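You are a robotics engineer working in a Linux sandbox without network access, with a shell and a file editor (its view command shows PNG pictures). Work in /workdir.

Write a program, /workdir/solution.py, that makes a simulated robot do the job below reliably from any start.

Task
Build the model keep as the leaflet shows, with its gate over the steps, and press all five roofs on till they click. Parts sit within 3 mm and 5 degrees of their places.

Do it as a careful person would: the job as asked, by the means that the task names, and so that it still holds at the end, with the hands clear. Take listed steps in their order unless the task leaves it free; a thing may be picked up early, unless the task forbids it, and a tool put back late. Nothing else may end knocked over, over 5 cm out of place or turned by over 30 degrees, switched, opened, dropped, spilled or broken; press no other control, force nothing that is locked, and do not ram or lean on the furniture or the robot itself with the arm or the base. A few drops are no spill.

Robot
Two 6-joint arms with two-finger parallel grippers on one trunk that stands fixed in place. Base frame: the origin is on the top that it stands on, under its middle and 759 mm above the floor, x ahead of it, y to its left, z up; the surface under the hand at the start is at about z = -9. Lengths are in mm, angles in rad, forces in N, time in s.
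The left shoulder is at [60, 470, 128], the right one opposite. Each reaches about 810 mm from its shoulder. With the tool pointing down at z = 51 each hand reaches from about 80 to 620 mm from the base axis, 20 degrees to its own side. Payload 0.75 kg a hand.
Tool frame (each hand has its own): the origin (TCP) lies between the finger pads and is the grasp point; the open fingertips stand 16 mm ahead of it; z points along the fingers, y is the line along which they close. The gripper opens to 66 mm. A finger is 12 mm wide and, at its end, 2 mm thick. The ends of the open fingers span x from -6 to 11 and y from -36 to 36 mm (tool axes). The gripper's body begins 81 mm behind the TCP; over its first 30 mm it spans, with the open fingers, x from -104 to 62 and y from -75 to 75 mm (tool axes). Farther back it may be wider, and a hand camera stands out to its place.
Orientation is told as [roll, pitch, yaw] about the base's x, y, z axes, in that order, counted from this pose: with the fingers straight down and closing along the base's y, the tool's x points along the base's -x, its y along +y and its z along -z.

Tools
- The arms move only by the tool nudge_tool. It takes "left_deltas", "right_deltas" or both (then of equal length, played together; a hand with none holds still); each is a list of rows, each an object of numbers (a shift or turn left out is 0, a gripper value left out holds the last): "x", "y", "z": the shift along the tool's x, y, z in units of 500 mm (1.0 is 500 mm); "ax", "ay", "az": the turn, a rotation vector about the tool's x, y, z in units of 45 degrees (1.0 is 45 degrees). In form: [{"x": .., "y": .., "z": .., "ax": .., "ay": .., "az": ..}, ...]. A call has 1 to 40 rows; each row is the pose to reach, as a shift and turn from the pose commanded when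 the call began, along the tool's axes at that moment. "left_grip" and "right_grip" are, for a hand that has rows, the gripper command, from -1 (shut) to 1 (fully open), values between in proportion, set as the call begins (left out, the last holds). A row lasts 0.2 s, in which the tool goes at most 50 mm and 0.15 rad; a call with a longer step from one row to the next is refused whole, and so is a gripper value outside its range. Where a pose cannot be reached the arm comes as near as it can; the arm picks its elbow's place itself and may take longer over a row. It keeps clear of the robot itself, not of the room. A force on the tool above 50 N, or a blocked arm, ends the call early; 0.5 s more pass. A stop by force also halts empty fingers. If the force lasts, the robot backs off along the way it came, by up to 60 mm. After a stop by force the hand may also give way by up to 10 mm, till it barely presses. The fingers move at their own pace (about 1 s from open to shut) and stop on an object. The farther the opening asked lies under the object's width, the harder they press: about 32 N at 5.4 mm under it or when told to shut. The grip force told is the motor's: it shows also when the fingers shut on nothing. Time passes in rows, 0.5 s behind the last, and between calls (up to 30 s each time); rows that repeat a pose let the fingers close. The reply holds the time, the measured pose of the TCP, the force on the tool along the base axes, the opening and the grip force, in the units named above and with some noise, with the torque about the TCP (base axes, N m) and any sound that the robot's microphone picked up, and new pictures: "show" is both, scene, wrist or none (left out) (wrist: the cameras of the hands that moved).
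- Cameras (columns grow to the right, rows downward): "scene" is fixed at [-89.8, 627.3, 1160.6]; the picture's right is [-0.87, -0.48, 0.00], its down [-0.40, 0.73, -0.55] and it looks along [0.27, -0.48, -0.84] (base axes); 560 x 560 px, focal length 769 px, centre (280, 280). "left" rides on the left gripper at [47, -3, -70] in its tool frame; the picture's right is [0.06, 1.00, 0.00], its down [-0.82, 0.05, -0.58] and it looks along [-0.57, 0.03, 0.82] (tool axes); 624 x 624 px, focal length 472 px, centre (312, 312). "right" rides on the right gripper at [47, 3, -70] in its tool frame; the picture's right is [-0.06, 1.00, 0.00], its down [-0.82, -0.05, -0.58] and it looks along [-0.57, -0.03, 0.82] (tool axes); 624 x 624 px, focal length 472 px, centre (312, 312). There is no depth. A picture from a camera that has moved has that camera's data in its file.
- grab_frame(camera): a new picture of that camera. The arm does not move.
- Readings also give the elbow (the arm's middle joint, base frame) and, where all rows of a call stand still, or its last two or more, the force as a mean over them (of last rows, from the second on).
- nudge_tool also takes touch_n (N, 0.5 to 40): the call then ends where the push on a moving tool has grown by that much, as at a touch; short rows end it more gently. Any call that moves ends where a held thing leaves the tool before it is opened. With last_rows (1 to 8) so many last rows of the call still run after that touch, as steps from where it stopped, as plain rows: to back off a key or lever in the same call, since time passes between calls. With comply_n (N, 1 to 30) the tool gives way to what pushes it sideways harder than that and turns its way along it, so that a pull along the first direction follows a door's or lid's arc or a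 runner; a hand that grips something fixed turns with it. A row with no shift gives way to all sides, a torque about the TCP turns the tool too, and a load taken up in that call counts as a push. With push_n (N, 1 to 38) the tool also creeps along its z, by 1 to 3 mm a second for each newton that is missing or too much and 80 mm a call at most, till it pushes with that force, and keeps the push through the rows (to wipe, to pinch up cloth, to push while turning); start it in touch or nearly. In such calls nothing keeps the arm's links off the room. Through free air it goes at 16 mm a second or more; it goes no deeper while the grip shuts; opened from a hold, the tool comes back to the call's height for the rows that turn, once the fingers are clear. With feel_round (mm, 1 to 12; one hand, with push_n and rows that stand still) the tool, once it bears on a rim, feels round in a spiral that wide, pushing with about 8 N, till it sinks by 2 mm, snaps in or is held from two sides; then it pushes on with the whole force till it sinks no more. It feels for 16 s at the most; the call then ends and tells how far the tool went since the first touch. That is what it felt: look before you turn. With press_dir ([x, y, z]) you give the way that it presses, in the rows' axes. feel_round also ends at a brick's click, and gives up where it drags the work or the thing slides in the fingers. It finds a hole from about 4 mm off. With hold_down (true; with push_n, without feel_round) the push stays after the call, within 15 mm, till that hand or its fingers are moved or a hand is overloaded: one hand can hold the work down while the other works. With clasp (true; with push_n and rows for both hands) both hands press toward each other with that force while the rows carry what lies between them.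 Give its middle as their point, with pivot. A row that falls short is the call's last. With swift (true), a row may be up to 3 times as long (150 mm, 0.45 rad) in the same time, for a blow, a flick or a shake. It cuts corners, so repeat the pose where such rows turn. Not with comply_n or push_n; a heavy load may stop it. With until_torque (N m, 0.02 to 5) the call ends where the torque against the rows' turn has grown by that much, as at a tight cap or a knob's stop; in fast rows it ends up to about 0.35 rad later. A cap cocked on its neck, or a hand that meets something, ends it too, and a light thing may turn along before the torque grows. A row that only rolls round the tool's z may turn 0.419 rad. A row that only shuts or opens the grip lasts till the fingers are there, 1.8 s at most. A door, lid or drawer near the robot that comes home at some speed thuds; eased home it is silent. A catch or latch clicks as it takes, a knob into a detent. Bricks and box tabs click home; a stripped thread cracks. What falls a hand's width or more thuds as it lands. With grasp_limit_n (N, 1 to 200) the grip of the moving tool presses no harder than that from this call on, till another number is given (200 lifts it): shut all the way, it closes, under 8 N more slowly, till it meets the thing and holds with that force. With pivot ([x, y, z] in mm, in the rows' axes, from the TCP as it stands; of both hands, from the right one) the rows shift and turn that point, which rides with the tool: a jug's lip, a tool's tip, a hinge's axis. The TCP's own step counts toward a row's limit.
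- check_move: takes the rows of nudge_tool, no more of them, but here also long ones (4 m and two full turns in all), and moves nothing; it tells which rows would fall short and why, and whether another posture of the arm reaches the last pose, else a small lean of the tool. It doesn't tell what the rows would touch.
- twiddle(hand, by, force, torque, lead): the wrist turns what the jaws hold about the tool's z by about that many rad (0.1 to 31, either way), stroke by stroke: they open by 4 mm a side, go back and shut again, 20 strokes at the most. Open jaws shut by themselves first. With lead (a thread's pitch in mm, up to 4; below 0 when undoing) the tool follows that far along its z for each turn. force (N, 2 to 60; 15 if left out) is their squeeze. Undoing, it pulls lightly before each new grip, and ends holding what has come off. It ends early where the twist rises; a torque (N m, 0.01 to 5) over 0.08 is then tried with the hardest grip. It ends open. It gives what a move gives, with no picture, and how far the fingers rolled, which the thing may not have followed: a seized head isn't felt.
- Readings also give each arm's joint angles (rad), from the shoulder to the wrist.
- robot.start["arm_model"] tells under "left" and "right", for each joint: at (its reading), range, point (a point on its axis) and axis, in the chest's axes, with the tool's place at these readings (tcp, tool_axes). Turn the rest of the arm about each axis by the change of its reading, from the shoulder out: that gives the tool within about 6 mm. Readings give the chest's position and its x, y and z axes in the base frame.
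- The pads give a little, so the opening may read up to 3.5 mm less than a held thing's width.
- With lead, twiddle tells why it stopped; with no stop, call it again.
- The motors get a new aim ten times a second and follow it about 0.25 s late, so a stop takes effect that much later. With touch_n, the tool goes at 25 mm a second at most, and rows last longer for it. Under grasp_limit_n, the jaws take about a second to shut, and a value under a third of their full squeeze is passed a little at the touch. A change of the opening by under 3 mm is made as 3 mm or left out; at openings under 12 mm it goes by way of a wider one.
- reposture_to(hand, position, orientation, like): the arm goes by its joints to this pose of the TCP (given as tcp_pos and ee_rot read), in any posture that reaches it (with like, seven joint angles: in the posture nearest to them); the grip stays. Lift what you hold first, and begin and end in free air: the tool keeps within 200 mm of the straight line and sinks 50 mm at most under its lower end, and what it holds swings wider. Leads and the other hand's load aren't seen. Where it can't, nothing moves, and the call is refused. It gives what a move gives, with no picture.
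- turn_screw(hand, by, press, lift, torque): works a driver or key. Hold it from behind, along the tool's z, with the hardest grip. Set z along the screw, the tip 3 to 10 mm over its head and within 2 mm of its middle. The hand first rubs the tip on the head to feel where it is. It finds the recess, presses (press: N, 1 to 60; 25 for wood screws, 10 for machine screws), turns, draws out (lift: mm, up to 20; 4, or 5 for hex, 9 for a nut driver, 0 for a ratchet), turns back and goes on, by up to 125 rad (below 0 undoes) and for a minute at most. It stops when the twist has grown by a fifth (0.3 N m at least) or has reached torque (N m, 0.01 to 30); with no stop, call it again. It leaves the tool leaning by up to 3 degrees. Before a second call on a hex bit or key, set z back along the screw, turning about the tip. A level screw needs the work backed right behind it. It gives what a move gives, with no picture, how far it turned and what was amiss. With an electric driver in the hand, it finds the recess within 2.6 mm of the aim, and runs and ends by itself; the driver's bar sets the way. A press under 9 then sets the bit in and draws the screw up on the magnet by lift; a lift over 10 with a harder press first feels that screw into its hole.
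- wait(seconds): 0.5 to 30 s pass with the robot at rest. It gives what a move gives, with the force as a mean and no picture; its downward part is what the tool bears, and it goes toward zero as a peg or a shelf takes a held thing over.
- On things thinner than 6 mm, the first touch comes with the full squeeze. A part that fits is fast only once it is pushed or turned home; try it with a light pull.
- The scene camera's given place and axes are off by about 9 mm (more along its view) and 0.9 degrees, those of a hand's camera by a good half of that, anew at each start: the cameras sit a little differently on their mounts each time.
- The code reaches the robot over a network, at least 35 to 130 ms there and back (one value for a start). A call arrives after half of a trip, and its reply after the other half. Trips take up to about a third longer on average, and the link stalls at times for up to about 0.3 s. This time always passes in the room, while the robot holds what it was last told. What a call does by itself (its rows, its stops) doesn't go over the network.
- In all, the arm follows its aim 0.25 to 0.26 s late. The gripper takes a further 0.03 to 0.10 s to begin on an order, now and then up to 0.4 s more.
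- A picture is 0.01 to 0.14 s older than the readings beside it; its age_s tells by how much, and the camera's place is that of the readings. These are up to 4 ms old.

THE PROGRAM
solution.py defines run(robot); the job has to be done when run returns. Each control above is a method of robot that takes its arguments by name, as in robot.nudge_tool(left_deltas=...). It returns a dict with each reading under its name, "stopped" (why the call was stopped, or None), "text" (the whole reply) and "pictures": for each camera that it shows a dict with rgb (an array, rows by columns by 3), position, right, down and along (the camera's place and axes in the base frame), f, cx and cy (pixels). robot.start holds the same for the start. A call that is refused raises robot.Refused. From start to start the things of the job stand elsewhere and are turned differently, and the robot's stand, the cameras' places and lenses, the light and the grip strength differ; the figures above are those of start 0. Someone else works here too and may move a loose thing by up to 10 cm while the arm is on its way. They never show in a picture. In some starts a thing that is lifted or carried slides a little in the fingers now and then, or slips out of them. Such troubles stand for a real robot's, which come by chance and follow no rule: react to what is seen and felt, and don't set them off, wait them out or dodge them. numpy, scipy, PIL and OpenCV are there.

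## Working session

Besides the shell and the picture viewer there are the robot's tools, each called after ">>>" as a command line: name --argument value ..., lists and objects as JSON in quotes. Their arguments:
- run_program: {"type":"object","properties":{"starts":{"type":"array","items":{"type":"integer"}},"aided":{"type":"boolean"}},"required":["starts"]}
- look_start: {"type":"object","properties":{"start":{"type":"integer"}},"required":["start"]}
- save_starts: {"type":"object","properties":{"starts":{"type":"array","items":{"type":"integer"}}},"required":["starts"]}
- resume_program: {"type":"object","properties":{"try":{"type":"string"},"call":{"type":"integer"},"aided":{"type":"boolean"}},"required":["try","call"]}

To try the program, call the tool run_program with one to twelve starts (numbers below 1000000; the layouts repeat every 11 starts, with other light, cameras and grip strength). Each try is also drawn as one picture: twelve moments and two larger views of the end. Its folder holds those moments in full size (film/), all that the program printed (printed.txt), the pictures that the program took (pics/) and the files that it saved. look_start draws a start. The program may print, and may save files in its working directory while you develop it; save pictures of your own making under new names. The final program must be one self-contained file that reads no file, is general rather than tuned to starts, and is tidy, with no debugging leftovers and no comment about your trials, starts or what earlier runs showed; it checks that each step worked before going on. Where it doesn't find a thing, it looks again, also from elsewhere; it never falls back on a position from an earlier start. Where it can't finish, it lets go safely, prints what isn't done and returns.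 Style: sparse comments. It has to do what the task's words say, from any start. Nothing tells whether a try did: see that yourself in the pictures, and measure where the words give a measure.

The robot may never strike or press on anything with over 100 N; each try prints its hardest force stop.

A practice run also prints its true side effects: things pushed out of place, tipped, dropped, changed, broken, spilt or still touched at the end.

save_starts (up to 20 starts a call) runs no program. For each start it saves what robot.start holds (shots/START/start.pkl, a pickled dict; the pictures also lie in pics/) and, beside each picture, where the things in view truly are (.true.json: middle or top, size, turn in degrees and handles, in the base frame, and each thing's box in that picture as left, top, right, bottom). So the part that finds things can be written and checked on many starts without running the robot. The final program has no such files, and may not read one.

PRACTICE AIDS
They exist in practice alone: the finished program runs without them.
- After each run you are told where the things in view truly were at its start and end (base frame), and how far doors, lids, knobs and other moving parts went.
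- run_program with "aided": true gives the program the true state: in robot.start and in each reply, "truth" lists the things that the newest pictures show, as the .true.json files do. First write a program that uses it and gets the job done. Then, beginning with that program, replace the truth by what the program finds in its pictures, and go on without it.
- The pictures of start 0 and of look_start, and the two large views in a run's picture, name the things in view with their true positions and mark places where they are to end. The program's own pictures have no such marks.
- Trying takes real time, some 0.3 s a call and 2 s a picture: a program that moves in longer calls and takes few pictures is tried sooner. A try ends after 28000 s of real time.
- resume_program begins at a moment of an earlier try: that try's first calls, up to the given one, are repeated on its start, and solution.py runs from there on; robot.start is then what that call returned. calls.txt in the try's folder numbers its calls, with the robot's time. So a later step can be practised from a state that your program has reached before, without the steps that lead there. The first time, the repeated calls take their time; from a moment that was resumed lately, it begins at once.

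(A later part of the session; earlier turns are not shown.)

```bash
cd /workdir && cat src/d_vision.py src/e_arm.py
```

```text
# ---------------------------------------------------------------- vision

PEAKS = 4
EDGE_NOISE = 1.4  # px; neighbouring samples of one edge err together


class View:
    """One picture, with the camera and the hands' solids as they stood."""

    def __init__(self, picture, wrist, mount, blinds):
        self.picture, self.rgb = picture, picture['rgb']
        self.image = cv2.GaussianBlur(self.rgb.astype(np.float32), (0, 0), 0.7)
        self.focal = picture['f']
        self.centre = np.array([picture['cx'], picture['cy']]) - 0.5
        self.wrist, self.blinds = wrist, blinds
        self.camera = Body('camera', None, mount, wrist)

    def project(self, points):
        c = self.camera.inside(points)
        return c[..., :2] / np.maximum(c[..., 2:], 1.0) * self.focal + self.centre

    def sample(self, pixels, image=None):
        pixels = pixels.astype(np.float32)
        return cv2.remap(self.image if image is None else image, pixels[..., 0], pixels[..., 1],
                         cv2.INTER_LINEAR, borderMode=cv2.BORDER_REPLICATE)

    def within(self, pixels, border=5):
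        return ((pixels > border) & (pixels < 2 * self.centre - border)).all(-1)

    def sees(self, points, others, owner=None):
        eye = self.camera.at
        seen = self.within(self.project(points)) & (self.camera.inside(points)[:, 2] > 25)
        for other in ([] if owner in self.blinds else self.blinds) + list(others):
            if not seen.any():
                break
            margin = 1.0 if other in self.blinds else -0.12
            seen[seen] = ~other.shape.blocks(other.inside(eye), other.inside(points[seen]), margin)
        return seen

    def marks(self, body, others):
        """The body's visible edge samples, in its own units."""
        marks = body.shape.marks_from(body.inside(self.camera.at))
        others = list(others) + ([] if body in others or body in self.blinds else [body])
        return marks[self.sees(body.outside(marks[:, :3]), others, body)]


class Trace:
    """A body's edge samples in a view, and the picture's edges found beside each."""

    def __init__(self, view, body, others):
        self.view, self.body = view, body
        marks = view.marks(body, others)
        R, eye = body.pose[:3, :3], view.camera.at
        points = body.outside(marks[:, :3])
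        clear = np.linalg.norm(np.cross(marks[:, 3:6] @ R.T, unit(points - eye)), axis=1) > 0.15
        self.marks, self.points = marks[clear], points[clear]
        self.pixels = view.project(self.points)
        self.tangent = unit(view.project(self.points + 0.05 * self.marks[:, 3:6] @ R.T) - self.pixels)
        self.normal = self.tangent[:, ::-1] * [1, -1]
        self.pull = np.stack([((view.project(self.points + 0.01 * axis) - self.pixels) * self.normal).sum(1) * 100
                              for axis in np.eye(3)], 1)  # px along the normal per mm
        facing = (unit(self.pull) * (self.marks[:, 6:9] @ R.T)).sum(1)
        self.polarity = np.sign(facing) * (np.abs(facing) > 0.15)

    def jacobian(self, free):
        columns = []
        for node, sigma in free.items():
            sign = (node in self.body.chain()) - (node in self.view.camera.chain())
            R = node.pose[:3, :3]
            columns.append(np.c_[np.cross(self.points - node.at, self.pull) @ R, self.pull @ R] * sigma * sign)
        return np.hstack(columns)

    def probe(self, reach):
        """Offsets (px) and strengths (0 to 1) of the best edges within reach of each sample."""
        steps = np.arange(-reach - 3, reach + 4.0)
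        line = self.pixels[:, None] + steps[:, None] * self.normal[:, None]
        strips = np.array([self.view.sample(line + k * self.tangent[:, None]) for k in (-3, -1.5, 0, 1.5, 3)])
        profile = strips.mean(0)
        slopes = (strips[:, :, 3:-1] - strips[:, :, 1:-3]) / 2
        slope = slopes.mean(0)
        size = np.sqrt((slope ** 2).mean(2))
        steady = size ** 2 / ((slopes ** 2).mean((0, 3)) + 1e-6)
        wrong = self.polarity[:, None] * slope[..., 1:].mean(2) < -0.3 * size
        grey = profile.mean(2)
        groove = (self.marks[:, 9] == GROOVE)[:, None]
        size = np.where(groove, (grey[:, 4:] + grey[:, :-4]) / 2 - grey[:, 2:-2], size)
        before, here, after = size[:, :-2], size[:, 1:-1], size[:, 2:]
        floor = 0.8 + 0.012 * grey[:, 3:-3]
        strength = here ** 2 / (here ** 2 + floor ** 2) * (0.75 + 0.25 * here / (np.abs(here) + 10))
        strength *= np.where(groove, 1, np.clip(1.6 * steady - 0.4, 0, 1) * np.where(wrong, 0.25, 1))[:, 1:-1]
        strength *= (here > before) & (here >= after) & (here > 0)
        offset = steps[3:-3] + 0.5 * (before - after) / np.minimum(before - 2 * here + after, -1e-6)
        best = np.argsort(-strength, axis=1)[:, :PEAKS + reach // 6]
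        self.strength = np.take_along_axis(strength, best, 1)
        self.offset = np.clip(np.take_along_axis(offset, best, 1), -reach - 1, reach + 1)

    def support(self):
        slack = 0.9 + 0.12 * np.linalg.norm(self.pull, axis=1, keepdims=True)
        return (np.minimum(1, 2 * self.strength) * (np.abs(self.offset) < slack)).max(1)


def align(J, offset, strength, prior, starts, widths):
    """The change of the free poses (in sigmas) that lays most samples on edges, and its information."""
    x = starts
    for width in widths:
        miss = offset - (x @ J.T)[..., None]
        vote = strength / (1 + (miss / width) ** 2) ** 2
        pick = vote.argmax(2)[..., None]
        vote = np.take_along_axis(vote, pick, 2)[..., 0]
        miss = np.take_along_axis(miss, pick, 2)[..., 0]
        weight = vote / max(EDGE_NOISE, width) ** 2
        information = (J.T * weight[:, None]) @ J + np.eye(len(prior))
        x = x + np.linalg.solve(information, ((weight * miss) @ J + prior - x)[..., None])[..., 0]
    best = np.argmax(0.35 * vote.sum(1) - 0.5 * ((x - prior) ** 2).sum(1))
    return x[best], information[best]


class Fit:
    """Moves the free frames, each within its spread, till the bodies' edges lie on the pictures'."""

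    def __init__(self, views, bodies, free, others=(), tries=24):
        self.views, self.free = views, free
        origin = {node: node.local for node in free}
        total = np.zeros(6 * len(free))
        self.information = np.eye(len(total))
        self.others = others = [b for b in dict.fromkeys(list(others) + list(bodies)) if b.name != 'finger']
        random = np.random.default_rng(0)
        for stage in range(4):
            self.traces = [Trace(view, body, others) for view in views for body in bodies
                           if body.name != 'finger' or body in view.blinds]
            self.traces = [t for t in self.traces if len(t.points)]
            if not self.traces:
                break
            J = np.vstack([t.jacobian(free) for t in self.traces])
            doubt = np.percentile(np.linalg.norm(J, axis=1), 80)
            reach = int(np.clip(3 * doubt, 4, (40, 8, 4, 4)[stage]))
            for t in self.traces:
                t.probe(reach)
            if stage == 3:
                break
            offset = np.vstack([t.offset for t in self.traces])
            strength = np.vstack([t.strength for t in self.traces])
            starts, widths = np.zeros((1, len(total))), [2, 1.5, 1.2, 1.2]
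            if stage < 2:
                some = slice(None, None, 1 + len(J) // 700)
                draws = random.normal(size=(25 * tries, len(total))) * min(1.1, reach / (2.5 * doubt + 1e-9))
                draws *= random.uniform(0.3, 1.2, (len(draws), 1))
                miss = (offset[some] - (draws @ J[some].T)[..., None]).astype(np.float32) / (1.5 + reach / 8)
                score = (strength[some] / (1 + miss ** 2)).max(2).sum(1)
                starts = np.vstack([starts, draws[np.argsort(-score)[:tries]]])
                widths = np.geomspace(2 + reach / 4, 1.5, 10)
            change, self.information = align(J, offset, strength, -total, starts, widths)
            total += change
            for k, (node, sigma) in enumerate(free.items()):
                node.local = node.local @ twist(change[6 * k:6 * k + 6] * sigma)
        self.origin = origin

    def undo(self):
        for node, local in self.origin.items():
            node.local = local

    def count(self, *bodies):
        return sum(len(t.points) for t in self.traces if t.body in bodies)

    def match(self, *bodies):
        """The share of the bodies' visible edge samples that lie on an edge of the picture."""
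        found = sum(t.support().sum() for t in self.traces if t.body in bodies)
        return found / max(self.count(*bodies), 12)

    def likeness(self, body):
        """The match of the body's edges, lessened where its colours are wrong."""
        agree = []
        for view in self.views:
            spots = body.shape.spots[view.sees(body.outside(body.shape.spots[:, :3]), self.others)]
            if len(spots):
                colour = view.sample(view.project(body.outside(spots[:, :3]))[None])[0] + 6
                tint = np.log(colour[:, 0] / colour[:, 1])
                agree += list((tint > spots[:, 3] - 0.2 * (colour[:, 0] > 250)) & (tint < spots[:, 4]))
        return self.match(body) * min(1, 1.1 * (sum(agree) + 1) / (len(agree) + 1))

    def covariance(self, node):
        k = 6 * list(self.free).index(node)
        return np.linalg.inv(self.information)[k:k + 6, k:k + 6] * np.outer(self.free[node], self.free[node])


class Plan:
    """A view laid flat on level planes, in which the level edges of a model are sought."""

    CELL, BINS = 1.25, 24

    def __init__(self, view, centre, radius, blind=()):
        self.view = view
        self.half = int(radius / self.CELL)
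        steps = np.arange(-self.half, self.half + 1) * self.CELL
        self.grid = np.stack(np.meshgrid(centre[0] + steps, centre[1] + steps, 0.0, indexing='ij'), -1)[:, :, 0]
        self.open = np.ones(view.rgb.shape[:2], np.float32)
        for body in view.blinds + list(blind):
            for hull in map(body.outside, body.shape.hulls):
                if view.camera.inside(hull)[:, 2].min() > 5:
                    cv2.fillConvexPoly(self.open, cv2.convexHull(view.project(hull).astype(np.int32)), 0)
        self.open = cv2.erode(self.open, np.ones((9, 9)), borderValue=0)
        self.levels, self.maps = {}, {}

    def level(self, z):
        if z not in self.levels:
            pixels = self.view.project(self.grid + UP * z)
            zoom = np.linalg.norm(pixels[self.half, self.half] - pixels[self.half + 1, self.half + 1])
            flat = self.view.sample(pixels, cv2.GaussianBlur(self.view.image, (0, 0), np.clip(zoom / 4, 0.3, 2)))
            flat = np.log(flat + 25)
            gx, gy = cv2.Sobel(flat, -1, 0, 1) / 8, cv2.Sobel(flat, -1, 1, 0) / 8
            self.levels[z] = ((gx * gx).mean(2), (gx * gy).mean(2), (gy * gy).mean(2),
                              gx[..., 1:].mean(2), gy[..., 1:].mean(2), self.view.sample(pixels, self.open) > 0.5)
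        return self.levels[z]

    def response(self, z, direction, signed):
        key = z, direction if signed else direction % (self.BINS // 2), signed
        if key not in self.maps:
            xx, xy, yy, gx, gy, seen = self.level(z)
            c, s = (float(f(direction * 2 * np.pi / self.BINS)) for f in (np.cos, np.sin))
            power = np.maximum(c * c * xx + 2 * c * s * xy + s * s * yy, 0)
            size = np.sqrt(power)
            value = size / (size + 0.025) * (power / (xx + yy + 1e-9)) ** 3
            if signed:
                value *= c * gx + s * gy > -0.3 * size
            value = 0.5 * (value + cv2.dilate(value, np.ones((3, 3))))
            self.maps[key] = (32 * np.where(seen, value, 0.3)).astype(np.uint8)
        return self.maps[key]


def search(views, body, riders, radius, yaws, count=4, blind=()):
    """The likeliest poses of a body, with what rides on it, slid and turned on its support."""
    start, bodies = body.pose, [body] + list(riders)
    size = max(np.hypot(*(b.corners - body.at)[:, :2].T).max() for b in bodies)
    plans = [Plan(view, body.at, radius + size + 4, blind) for view in views]
    half = int(radius / Plan.CELL)
    scores = np.zeros((len(yaws), 2 * half + 1, 2 * half + 1), np.float32)
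    poses = [shift(*body.at) @ turn_z(yaw) @ shift(*-body.at) @ start for yaw in yaws]
    for score, pose in zip(scores, poses):
        body.put(pose, body.parent)
        used, total = 0, np.zeros(score.shape, np.uint16)
        for plan, part in itertools.product(plans, bodies):
            marks, R = part.shape.marks, part.pose[:3, :3]
            marks = marks[(np.abs(marks[:, 3:6] @ R[2]) < 0.3) & (marks[:, 9] == STEP)]
            marks = marks[::1 + len(marks) * len(bodies) // int(60 + 4 * size)]
            for other in bodies:
                eye = other.inside(plan.view.camera.at)
                marks = marks[~other.shape.blocks(eye, other.inside(part.outside(marks[:, :3])), -0.12)]
            points, normal = part.outside(marks[:, :3]), np.cross(marks[:, 3:6] @ R.T, UP)
            facing = (normal * (marks[:, 6:9] @ R.T)).sum(1)
            angle = np.arctan2(normal[:, 1], normal[:, 0]) + np.pi * (facing < 0)
            bins = np.round(angle / (2 * np.pi) * Plan.BINS).astype(int) % Plan.BINS
            cells = np.round((points - body.at)[:, :2] / Plan.CELL).astype(int) + plan.half - half
            for (i, j), z, direction, sign in zip(cells, np.round(points[:, 2] / 1.5) * 1.5, bins, facing):
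                total += plan.response(z, direction, abs(sign) > 0.5)[i:i + 2 * half + 1, j:j + 2 * half + 1]
            used += len(cells)
        score[:] = total / (32 * max(used, 1))
    body.put(start, body.parent)
    best, found = scores.max(0), []
    for _ in range(count):
        i, j = np.unravel_index(best.argmax(), best.shape)
        found.append((best[i, j], shift((i - half) * Plan.CELL, (j - half) * Plan.CELL) @ poses[scores[:, i, j].argmax()]))
        cv2.circle(best, (int(j), int(i)), 6, 0, -1)
    return found


# ---------------------------------------------------------------- arms

UPPER_ARM, ELBOW_BEND = np.hypot(300, 59.55), np.arctan2(59.55, 300)
FOREARM, HAND = 300.0, 199.7
LOWEST = np.array([-3.0, -1.7, 0.40, -2.0, 0.25, -2.95])
HIGHEST = np.array([3.0, 1.17, 3.0, 2.0, 2.14, 2.95])
FULL_OPENING = 66.0
DOWN = np.diag([-1.0, 1, -1, 1])
LENS = np.array([47.0, 0, -70])
PAD = np.array([3.3, 0, 14.0])
FINGERS, PALM = {k: finger_shape(k) for k in (1, -1)}, palm_shape()


def heading(yaw, lean=0.0):
    """The hand pointing down, its fingers leant toward the way that its camera looks."""
    return turn_z(yaw) @ turn_y(-lean) @ DOWN


def read_pose(position, angles):
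    T = shift(*position)
    T[:3, :3] = Rotation.from_euler('xyz', angles).as_matrix() @ DOWN[:3, :3]
    return T


class Hand:
    """An arm, driven by true tool poses: its joint errors, sag and friction are allowed for."""

    def __init__(self, robot, side):
        self.robot, self.side = robot, side
        self.sign = 1 if side == 'left' else -1
        self.shoulder = np.add(robot.start['arm_model'][side]['point'][1], robot.start['chest position'])
        self.errors = np.zeros(8)  # six joint offsets, and the give of shoulder and elbow
        self.pinch = Body('pinch')
        self.held = self.other = None
        self.read(robot.start)
        picture = robot.start['pictures'][side]
        camera = shift(*picture['position'])
        camera[:3, :3] = np.array([picture['right'], picture['down'], picture['along']]).T
        self.mount = self.given_mount = twist(untwist(inv(self.forward(self.q)) @ camera))
        self.aim = None

    def forward(self, q):
        return (shift(*self.shoulder) @ turn_z(q[0]) @ turn_y(q[1] + ELBOW_BEND) @ shift(z=UPPER_ARM)
                @ turn_y(q[2] - ELBOW_BEND) @ shift(z=FOREARM) @ turn_z(q[3]) @ turn_y(q[4]) @ turn_z(q[5])
                @ shift(z=HAND))

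    def inverse(self, T):
        w = T[:3, 3] - T[:3, 2] * HAND - self.shoulder
        bend = np.arccos(np.clip((w @ w - UPPER_ARM ** 2 - FOREARM ** 2) / (2 * UPPER_ARM * FOREARM), -1, 1))
        rise = (np.arctan2(np.hypot(w[0], w[1]), w[2])
                - np.arctan2(FOREARM * np.sin(bend), UPPER_ARM + FOREARM * np.cos(bend)))
        waist = np.arctan2(w[1], w[0])
        M = (turn_z(waist) @ turn_y(rise + bend)).T @ T
        return np.array([waist, rise - ELBOW_BEND, bend + ELBOW_BEND, np.arctan2(M[1, 2], M[0, 2]),
                         np.arccos(np.clip(M[2, 2], -1, 1)), np.arctan2(M[2, 1], -M[2, 0])])

    def jacobian(self, q):
        """Turn and shift of the tool, along the room's axes, for each joint."""
        T = self.forward(q)
        local = np.array([untwist(inv(T) @ self.forward(q + 1e-5 * e)) / 1e-5 for e in np.eye(6)]).T
        return np.vstack([T[:3, :3] @ local[:3], T[:3, :3] @ local[3:]])

    @staticmethod
    def slack(q, errors):
        return errors[:6] + [0, errors[6] * np.sin(q[1] + ELBOW_BEND), errors[7] * np.sin(q[1] + q[2]), 0, 0, 0]

    def true_pose(self, q, errors=None):
        return self.forward(q + self.slack(q, self.errors if errors is None else errors))

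    def joints(self, pose):
        q = self.inverse(pose)
        return q - self.slack(q, self.errors)

    def room(self, pose):
        """How far (rad) the nearest joint is from its end; below 0 the pose is out of reach."""
        q = self.joints(pose)
        return min((q - LOWEST).min(), (HIGHEST - q).min())

    @staticmethod
    def sag(q):
        upper, fore = np.sin(q[1] + ELBOW_BEND), np.sin(q[1] + q[2])
        hand = fore * np.cos(q[4]) + np.cos(q[1] + q[2]) * np.sin(q[4]) * np.cos(q[3])
        return np.array([0, 19 * upper + 10 * fore + 4 * hand, 9.5 * fore + 2 * hand, -9 * np.sin(q[3]), 5 * hand, 0]) / 1e3

    @staticmethod
    def friction(q):
        return np.array([5, 8 + 5 * np.sin(q[1] + ELBOW_BEND), 7.5, 2.5, 2.5, 5.3]) / 1e3

    def read(self, reply):
        self.reply = reply
        self.opening = reply[f'{self.side}_gripper_width']
        q = np.array(reply[f'{self.side}_joint angles'])[[0, 1, 3, 4, 5, 6]]
        q[[0, 3, 5]] *= -self.sign
        J = self.jacobian(q)[3:]
        gap = reply[f'{self.side}_tcp_pos'] - self.forward(q)[:3, 3]
        self.q = q + J.T @ np.linalg.solve(J @ J.T + np.eye(3) * 560 ** 2, gap)  # undoes some of the rounding
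        self.pose = self.true_pose(self.q)
        self.wrist = self.pinch.parent = Body('wrist', None, self.pose)

    def solids(self, wrist=None):
        wrist = wrist or self.wrist
        fingers = [Body('finger', shape, shift(y=k * self.opening / 2), wrist) for k, shape in FINGERS.items()]
        return fingers + [Body('palm', PALM, None, wrist)]

    def cloud(self, opening):
        return np.vstack([shape.cloud + [0, k * opening / 2, 0] for k, shape in FINGERS.items()] + [PALM.cloud])

    def look(self):
        picture = self.robot.grab_frame(camera=self.side)['pictures'][self.side]
        self.wrist.local = self.pose
        return View(picture, self.wrist, self.mount, self.solids()[:2] + self.other.solids())

    def reset(self, pose):
        """Goes to a pose given outright, so that what the motors aim at is known."""
        self.aim = self.forward(self.joints(pose))
        angles = Rotation.from_matrix(self.aim[:3, :3] @ DOWN[:3, :3]).as_euler('xyz')
        self.read(self.robot.reposture_to(hand=self.side, position=self.aim[:3, 3].tolist(), orientation=angles.tolist()))

    def send(self, aims, opening=None, **options):
        """Has the motors aim at these joint angles one after the other."""
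        poses = [self.aim]
        for pose in [self.forward(q) for q in aims] or [self.aim]:
            last = poses[-1]
            step = untwist(inv(last) @ pose)
            count = int(max(np.linalg.norm(step[:3]) / 0.14, np.linalg.norm(step[3:]) / 45)) + 1
            poses += [last @ twist(step * (k + 1) / count) for k in range(count)]
        if opening is not None:
            options[f'{self.side}_grip'] = float(np.clip(2 * opening / FULL_OPENING - 1, -1, 1))
        for first in range(1, len(poses), 40):
            batch = poses[first:first + 40]
            steps = [untwist(inv(self.aim) @ pose) / np.repeat([np.pi / 4, 500], 3) for pose in batch]
            rows = [dict(zip(('ax', 'ay', 'az', 'x', 'y', 'z'), step.tolist())) for step in steps]
            self.read(self.robot.nudge_tool(**{f'{self.side}_deltas': rows}, **options))
            self.aim = batch[-1]
            if self.reply['stopped'] or 'out of reach' in self.reply['text']:
                self.aim = self.forward(self.q - self.sag(self.q))
                raise Trouble(self.reply['stopped'] or 'a pose was out of reach')

    def line(self, start, end, stride):
        """Poses along a straight line, the wrist turning the way that its range allows."""
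        ends = []
        for T in (start, end):
            angles = Rotation.from_matrix(T[:3, :3] @ DOWN[:3, :3]).as_euler('ZYX')
            waist = self.inverse(T)[0]
            angles[0] = waist + wrap(angles[0] - waist)
            ends.append(np.r_[angles, T[:3, 3]])
        change = ends[1] - ends[0]
        count = int(max(np.linalg.norm(change[:3]) / 0.10, np.linalg.norm(change[3:]) / stride)) + 1
        at = np.arange(1, count + 1) / count
        at -= 0.35 * np.sin(2 * np.pi * at) / (2 * np.pi)
        return [read_pose(v[3:], v[2::-1]) for v in ends[0] + at[:, None] * change]

    def move(self, *stations, stride=28.0, opening=None):
        aims, pose, before = [], self.pose, self.q
        for station in stations:
            aims += aims[-1:]
            for pose in self.line(pose, station, stride):
                if self.room(pose) < min(0, self.room(self.pose)) - 0.04:
                    raise Trouble('the way is out of reach')
                q = self.joints(pose)
                aims.append(q - self.sag(q) + self.friction(q) * np.tanh((q - before) / 0.002))
                before = q
        self.send(aims, opening)

    def settle(self, pose, stride=6.0, within=1.0):
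        for _ in range(4):
            self.move(pose, stride=stride)
            if np.linalg.norm((self.pose - pose)[:3, 3] * [1, 1, 0.7]) < within:
                break

    def grip(self, opening, **options):
        self.send([], opening, **options)
```

```bash
cd /workdir && cat src/f_cal.py dev/hook.py dev/load.py dev/tools.py
```

```text
# ---------------------------------------------------------------- calibration

# Where each hand looks at the base from: heading, lean, roll (degrees) and distance.
VIEWPOINTS = [(55, -15, 0, 300), (0, -15, 0, 250), (-40, 0, -12, 230), (10, 20, 0, 220), (60, 30, 0, 260),
              (60, -20, 0, 190), (100, 10, -10, 220), (150, -10, 10, 230), (60, 0, 15, 200)]


def gaze(point, yaw, lean, distance, low=0.3):
    """The tool pose whose camera has the point at that distance, clear of the fingers."""
    T = heading(yaw, lean)
    off_axis = 35 * DEG - low
    T[:3, 3] = point - T[:3, :3] @ (LENS + distance * np.array([-np.sin(off_axis), 0, np.cos(off_axis)]))
    return T


def rest_pose(hand):
    return shift(260, 300 * hand.sign, 215) @ heading(-0.5 * hand.sign)


def within_reach(hand, pose):
    for _ in range(60):
        if hand.room(pose) > 0.1:
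            break
        pose = shift(*6 * unit((rest_pose(hand) - pose)[:3, 3])) @ pose
    return pose


def measure_mount(hand, views):
    """The camera's pose on the hand and its covariance, from the fingers in the pictures."""
    mount = Body('mount', None, hand.given_mount)
    views = [View(view.picture, mount, np.eye(4), [Body('finger', f.shape, f.local) for f in view.blinds[:2]])
             for view in views]
    fingers = [finger for view in views for finger in view.blinds]
    best = (-1,)
    for dx, dy in itertools.product((0, 7, -7), repeat=2):
        mount.local = hand.given_mount @ shift(dx, dy)
        fit = Fit(views, fingers, {mount: spread(0.5, 0.5, 4, 4)})
        if fit.match(*fingers) > best[0]:
            best = fit.match(*fingers), mount.local, fit.covariance(mount)
        if best[0] > 0.9:
            break
    return best[1:]


def sight_base(view, base, radius, turn_by):
    """The base's pose and its covariance as one picture shows it, or None."""
    start, best = base.local, (0.6,)
    for _, pose in search([view], base, [], radius, np.arange(-turn_by, turn_by + 1, 2) * DEG, 2):
        base.local = pose
        fit = Fit([view], [base], {base: spread(2, 1.5, 3, 7)})
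        if fit.match(base) > best[0] and fit.count(base) > 150:
            best = fit.match(base), base.local, fit.covariance(base)
        if best[0] > 0.75:
            break
    base.local = start
    return best[1:] or None


def adjust(hands, base, sightings, mounts):
    """Finds joint errors, camera mounts, the kit's scale and the base's pose; returns each sighting's miss.

    A sighting is (hand, joint angles, the base's pose in the camera in kit units, its covariance).
    """
    arm_doubt = np.r_[0.02, 0.01, 0.02, 0.035, 0.035, 0.035, 0.004, 0.004, spread(0.5, 0.5, 5, 5)]
    floor = np.diag(spread(0.06, 0.04, 0.25, 0.25) ** 2)
    whiten = [np.linalg.cholesky(np.linalg.inv(s[3] + floor)).T for s in sightings]

    def unpack(x):
        values = x[5:].reshape(2, -1) * arm_doubt
        arms = {hand: (v[:8], hand.given_mount @ twist(v[8:])) for hand, v in zip(hands, values)}
        return shift(*x[:3]) @ turn_z(x[3] / 100), x[4] / 100, arms

    def misses(x):
        place, scale, arms = unpack(x)
        rows = []
        for (hand, q, seen, _), W in zip(sightings, whiten):
            seen = seen.copy()
            seen[:3, 3] *= scale
            rows.append(W @ untwist(inv(place) @ hand.true_pose(q, arms[hand][0]) @ arms[hand][1] @ seen))
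        for hand, (mount, covariance) in mounts.items():
            W = np.linalg.cholesky(np.linalg.inv(covariance + np.diag(spread(0.1, 0.1, 0.2, 0.3) ** 2))).T
            rows.append(W @ untwist(inv(mount) @ arms[hand][1]))
        return np.concatenate(rows + [x[5:], [(x[4] - 104) / 5]])

    guess = np.r_[base.at, yaw_of(base.pose) * 100, base.scale * 100, np.zeros(28)]
    result = least_squares(misses, guess, loss='soft_l1', f_scale=2, max_nfev=15)
    base.local, base.scale, arms = unpack(result.x)
    for hand in hands:
        hand.errors, hand.mount = arms[hand]
        hand.read(hand.reply)
    return np.linalg.norm(result.fun[:6 * len(sightings)].reshape(-1, 6), axis=1)


def calibrate(hands, base):
    """Has both hands look at the base from all round; returns each sighting's miss."""
    sightings, mounts, misses = [], {}, np.zeros(0)
    for hand in hands:
        views = []
        for yaw, lean, roll, distance in VIEWPOINTS:
            pose = (shift(*base.at) @ turn_z(-hand.sign * yaw * DEG) @ turn_x(-hand.sign * roll * DEG)
                    @ gaze(np.zeros(3), 0, lean * DEG, distance, 0.2))
            hand.move(within_reach(hand, pose), opening=25 if len(views) == 1 else FULL_OPENING)
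            view = hand.look()
            views.append(view)
            if len(views) == 3:
                mounts[hand] = measure_mount(hand, views)
            seen = sightings and sight_base(view, base, 25, 6) or sight_base(view, base, 130, 50)
            if seen:
                base.local = shift(*seen[0][:3, 3]) @ turn_z(yaw_of(seen[0]))
                relative = inv(view.camera.pose) @ seen[0]
                relative[:3, 3] /= base.scale
                sightings.append((hand, hand.q, relative, seen[1]))
                misses = adjust(hands, base, sightings, mounts)
        hand.move(rest_pose(hand))
    return misses




# ==== dev hooks
import pickle, time, traceback, sys
np.set_printoptions(suppress=True, linewidth=200, precision=1)
_LOG = open('dev.txt', 'w'); _N = [0]; _T0 = time.time(); _B = []; _TAG = ['']
def log(*a): print(f'[{_N[0]}]', *a, file=_LOG, flush=True)
def _d(T): return untwist(T) / [DEG, DEG, DEG, 1, 1, 1]
class _Robot:
    def __init__(s, r): s.r = r; s.start = r.start; s.Refused = r.Refused
    def __getattr__(s, n):
        f = getattr(s.r, n)
        def g(**k):
            _N[0] += 1; o = f(**k); s.last = o
            for l in o.get('text', '').split('\n'):
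                if not l.startswith(('time', 'left_', 'right_', 'chest', 'left joints', 'right joints', 'taken')) and l: log('  TEXT', l[:250])
            return o
        return g
def _state(b):
    bodies = b.things
    return dict(scale=b.scale, arms={h.side: (h.errors, h.mount, h.given_mount, h.aim, h.pose, h.opening, h.pinch.local) for h in b.hands},
                things=[(t.name, t.pose, 'built' if t in b.built else next((h.side for h in b.hands if h.held is t), 'loose'), bodies.index(t.parent) if t.parent in bodies else -1) for t in bodies])
_look = Hand.look
def _dlook(s):
    v = _look(s); v.n = _N[0]
    pickle.dump(dict(n=v.n, side=s.side, q=s.q, wrist=s.wrist.local, mount=s.mount, opening=s.opening, truth=s.robot.last.get('truth'), tag=_TAG[0] + ' ' + sys._getframe(2).f_code.co_name, state=_state(_B[0])), open('views.pkl', 'ab'))
    return v
Hand.look = _dlook
_send = Hand.send
def _dsend(s, aims, opening=None, **k):
    q0 = s.q; who = [sys._getframe(i).f_code.co_name for i in (1, 2, 3)]
    try: _send(s, aims, opening, **k)
    finally:
        r = s.reply
        pickle.dump(dict(n=_N[0], side=s.side, q0=q0, aims=np.array(aims[-4:]), aim=s.inverse(s.aim), q=s.q, F=r[s.side + '_wrist_force'], M=r[s.side + '_ft_torque'], w=s.opening, who=who, held=s.held and s.held.name), open('moves.pkl', 'ab'))
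        if getattr(s, 'goal', None) is not None: log('    ', who[0] if who[0] != 'move' else who[1], 'aim', (s.true_pose(aims[-1] + s.sag(aims[-1])) - s.goal)[:3, 3] @ _B[0].base.pose[:3, :3] if aims else '', 'at', (s.pose - s.goal)[:3, 3] @ _B[0].base.pose[:3, :3], 'F', np.array(r[s.side + '_wrist_force']), 'w', s.opening)
Hand.send = _dsend
_init = Builder.__init__
def _dinit(s, robot):
    _B.append(s); _init(s, _Robot(robot))
Builder.__init__ = _dinit
_fit = Fit.__init__
def _dfit(s, views, bodies, free, *a, **k):
    _fit(s, views, bodies, free, *a, **k); who = sys._getframe(1).f_code.co_name
    if who not in ('find', 'measure_mount', 'sight_base'):
        log('  fit', who, bodies[0].name, s.count(*bodies), 'match %.2f' % s.match(*bodies), 'like %.2f' % s.likeness(bodies[0]), *[f'{n.name} {_d(inv(o) @ n.local)}' for n, o in s.origin.items()])
Fit.__init__ = _dfit
def _wrap(name, before=None, after=None):
    f = getattr(Builder, name, None)
    if f is None: return
    def g(s, *a, **k):
        if before: before(s, *a)
        try: o = f(s, *a, **k)
        except Trouble as t:
            if not hasattr(t, 'told'): t.told = 1; log('TROUBLE', name, t)
            raise
        finally:
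            if name in ('lower', 'press'): a[0].goal = None
        if after: after(s, o, *a)
        return o
    setattr(Builder, name, g)
def _co(s, t, p):
    _TAG[0] = p.name; T = t.end @ t.tool
    log('==', p.name, t.hand.side, t.part.name, t.part.at, 'cost %.2f' % t.cost, 'lean %.0f' % (np.arcsin(-t.tool[2, 0]) / DEG), 'pinch', carry(t.tool, PAD), 'q', t.hand.joints(T), 'room %.2f' % t.hand.room(T), 't %.0f cpu %.0f' % (time.time() - _T0, time.process_time()))
    pickle.dump((_N[0], p.name, _state(s)), open('states.pkl', 'ab'))
_wrap('carry_out', _co)
_wrap('take', None, lambda s, o, t: log('  took w', t.hand.opening, 'of %.1f' % t.width, _d(shift(*-PAD) @ t.hand.pinch.local), t.hand.reply[t.hand.side + '_grip_force']))
for _n in ('lower', 'press'): _wrap(_n, lambda s, h, goal, *a: setattr(h, 'goal', goal), lambda s, o, *a, _n=_n: log('  ' + _n, '->', o))
for _n in ('fill', 'put', 'travel'): _wrap(_n)
_wrap('find', None, lambda s, o, *a: log('found', [(p.name, p.at.round().tolist(), round(yaw_of(p.pose) / DEG)) for p in s.loose], 'missing', {k.name: s.missing(k) for k in KINDS if s.missing(k)}))
_cal = calibrate
def calibrate(hands, base):
    m = _cal(hands, base); log('cal', len(m), m, base.at, '%.1f %.4f' % (yaw_of(base.pose) / DEG, base.scale)); return m
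_run = run
def run(robot):
    try: _run(robot)
    except Exception:
        log(traceback.format_exc()); print(traceback.format_exc()[-300:])
    log('END built', len(_B[0].built), 't %.0f cpu %.0f' % (time.time() - _T0, time.process_time())); print('built', len(_B[0].built))
exec(open('/workdir/dev/tools.py').read())
import json
def load(run):
    f=open(run+'/views.pkl','rb'); R=[]
    while True:
        try: R.append(pickle.load(f))
        except EOFError: break
    P=sorted([p for p in glob.glob(run+'/pics/*.png') if not os.path.basename(p).startswith('000')],key=lambda p:int(os.path.basename(p).split('_')[0]))
    if len(P)!=len(R): print('pics',len(P),'views',len(R))
    for r,p in zip(R,P): r['file']=p
    return R
FS={k:finger_shape(k) for k in (1,-1)}
def mkview(r):
    j=json.load(open(r['file'][:-4]+'.json'))
    rgb=cv2.imread(r['file'])[...,::-1]
    w=Body('wrist',None,r['wrist'].copy())
    v=View(dict(rgb=rgb,f=j['f'],cx=312,cy=312),w,r['mount'].copy(),[Body('finger',s,shift(y=k*r['opening']/2),w) for k,s in FS.items()])
    v.n=r['n']; v.tag=r['tag']; v.side=r['side']
    return v
def plain(vs,cols=3,box=None,zoom=1):
    ims=[]
    for v in vs:
        im=draw(v,[],box,zoom); cv2.putText(im,f'{v.n} {v.tag}',(3,14),0,0.5,(0,255,255),1); ims.append(im)
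    mont(ims,cols)
def seq(p):
    f=open(p,'rb'); R=[]
    while True:
        try: R.append(pickle.load(f))
        except EOFError: return R
class FakeRobot:
    start=pickle.load(open('/workdir/shots/0/start.pkl','rb'))
    class Refused(Exception): pass
def restore(st):
    b=Builder(FakeRobot()); S=b.base.scale=st['scale']; K={k.name:k for k in KINDS}
    for h in b.hands:
        h.errors,h.mount,h.given_mount,h.aim,h.pose,h.opening,h.pinch.local=st['arms'][h.side]
        h.q=h.joints(h.pose); h.wrist.local=h.pose
    bodies=[b.base]+[Part(K[n],T,S) for n,T,_,_ in st['things'][1:]]; b.base.local=st['things'][0][1]
    for p,(n,T,w,par) in list(zip(bodies,st['things']))[1:]:
        if par>=0: p.put(T,bodies[par])
        (b.built if w=='built' else b.loose).append(p)
        if w in('left','right'): h=getattr(b,w); h.held=p; p.put(T,h.pinch)
    return b
def mkview(r,b=None):
    j=json.load(open(r['file'][:-4]+'.json')); pic=dict(rgb=cv2.imread(r['file'])[...,::-1],f=j['f'],cx=312,cy=312)
    if b is None and 'state' in r: b=restore(r['state'])
    if b is not None: h=getattr(b,r['side']); v=View(pic,h.wrist,h.mount,h.solids()[:2]+h.other.solids()); v.b=b
    else:
        w=Body('wrist',None,r['wrist'].copy()); v=View(pic,w,r['mount'].copy(),[Body('finger',s,shift(y=k*r['opening']/2),w) for k,s in FS.items()])
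    v.n=r['n']; v.tag=r['tag']; v.side=r['side']
    return v
import sys, glob, pickle, os
os.environ.setdefault('OMP_NUM_THREADS','1'); os.environ.setdefault('OPENBLAS_NUM_THREADS','1')
for _f in sorted(glob.glob('/workdir/src/*.py')): exec(compile(open(_f).read(),_f,'exec'))
from scipy.spatial import cKDTree
import scipy.sparse as sp
np.set_printoptions(suppress=True,linewidth=200,precision=2)
def draw(view,traces,box=None,zoom=1,flip=True):
    x0,y0,x1,y1=box or (0,0,624,624)
    M=np.array([[zoom,0,-x0*zoom+(zoom-1)/2],[0,zoom,-y0*zoom+(zoom-1)/2]],float)
    im=cv2.warpAffine(np.ascontiguousarray(view.rgb[...,::-1]),M,(int(round((x1-x0)*zoom)),int(round((y1-y0)*zoom))),flags=cv2.INTER_CUBIC)
    for t in traces:
        if t.view is not view or not len(t.points): continue
        if not hasattr(t,'offset'): t.probe(4)
        for p,s in zip(t.pixels,t.support()):
            q=(M@[p[0],p[1],1])*16
            cv2.circle(im,(int(q[0]),int(q[1])),18,(0,255,0) if s>.5 else (255,0,255),-1,cv2.LINE_AA,4)
    return np.ascontiguousarray(im[::-1,::-1]) if flip else im
def crop(view,traces,size=600,pad=15,show=True):
    P=np.vstack([t.pixels for t in traces if t.view is view]); c=(P.min(0)+P.max(0))/2; h=(P.max(0)-P.min(0)).max()/2+pad
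    return draw(view,traces if show else [],(c[0]-h,c[1]-h,c[0]+h,c[1]+h),size/(2*h))
def mont(ims,cols=3,out='/workdir/pics/a.png'):
    ims=list(ims)
    while len(ims)%cols: ims.append(ims[0]*0)
    cv2.imwrite(out,np.vstack([np.hstack(ims[i:i+cols]) for i in range(0,len(ims),cols)]))
def fit_params(make,par,psig,pairs,free,others,reaches=(8,6,4,3,3,3),quiet=False):
    """make(par)->{name:shape}; pairs: (view, body)"""
    par=dict(par); p0=dict(par); keys=[k for k in par if psig.get(k,psig.get('*',0))>0]
    sig=np.array([psig.get(k,psig.get('*')) for k in keys]); nodes=list(free); total=np.zeros(len(keys)+6*len(nodes))
    for reach in reaches:
        S=make(par); SP=[make({**par,k:par[k]+1e-4}) for k in keys]
        for b in {b for v,b in pairs}|set(others):
            if b.name in S: b.shape=S[b.name]
        JJ=[];TT=[]
        for v,b in pairs:
            t=Trace(v,b,others)
            if not len(t.points): continue
            t.probe(reach); J=np.zeros((len(t.points),len(total)),'f4')
            if b.name in S:
                eye=b.inside(v.camera.at); m0=b.shape.marks_from(eye); idx=cKDTree(m0[:,:6]).query(t.marks[:,:6])[1]
                for k in range(len(keys)):
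                    m1=SP[k][b.name].marks_from(eye)
                    if len(m1)==len(m0): J[:,k]=(((m1-m0)[idx,:3]@b.pose[:3,:3].T)*b.scale*t.pull).sum(1)/1e-4*sig[k]
            for n in set(b.chain()+v.camera.chain())&set(nodes):
                k=len(keys)+6*nodes.index(n); J[:,k:k+6]=t.jacobian({n:free[n]})
            JJ.append(sp.csr_matrix(J));TT.append(t)
        J=sp.vstack(JJ).tocsr().astype(float); off=np.vstack([t.offset for t in TT]); st=np.vstack([t.strength for t in TT]); x=total*0; i=np.arange(len(off))
        for w in np.geomspace(max(reach/2,1.2),1.0,8):
            miss=off-(J@x)[:,None]; vote=st/(1+(miss/w)**2)**2; k=vote.argmax(1); wt=vote[i,k]/max(w,1.4)**2
            H=(J.T@sp.diags(wt)@J).toarray()+np.eye(len(x)); x=x+np.linalg.solve(H,J.T@(wt*miss[i,k])-total-x)
        total+=x
        for k,n in enumerate(keys): par[n]+=x[k]*sig[k]
        for k,n in enumerate(nodes): n.local=n.local@twist(x[len(keys)+6*k:][:6]*free[n])
    sd=np.sqrt(np.diag(np.linalg.inv(H)))[:len(keys)]*sig
    if not quiet: print(' '.join(f'{k}={par[k]:.2f}({e:.2f})' for k,e in zip(keys,sd)),'| n',len(off),'match %.2f'%np.mean(np.concatenate([t.support() for t in TT])),'mad %.2f'%np.median(abs(miss[i,vote.argmax(1)])))
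    return par,TT
```

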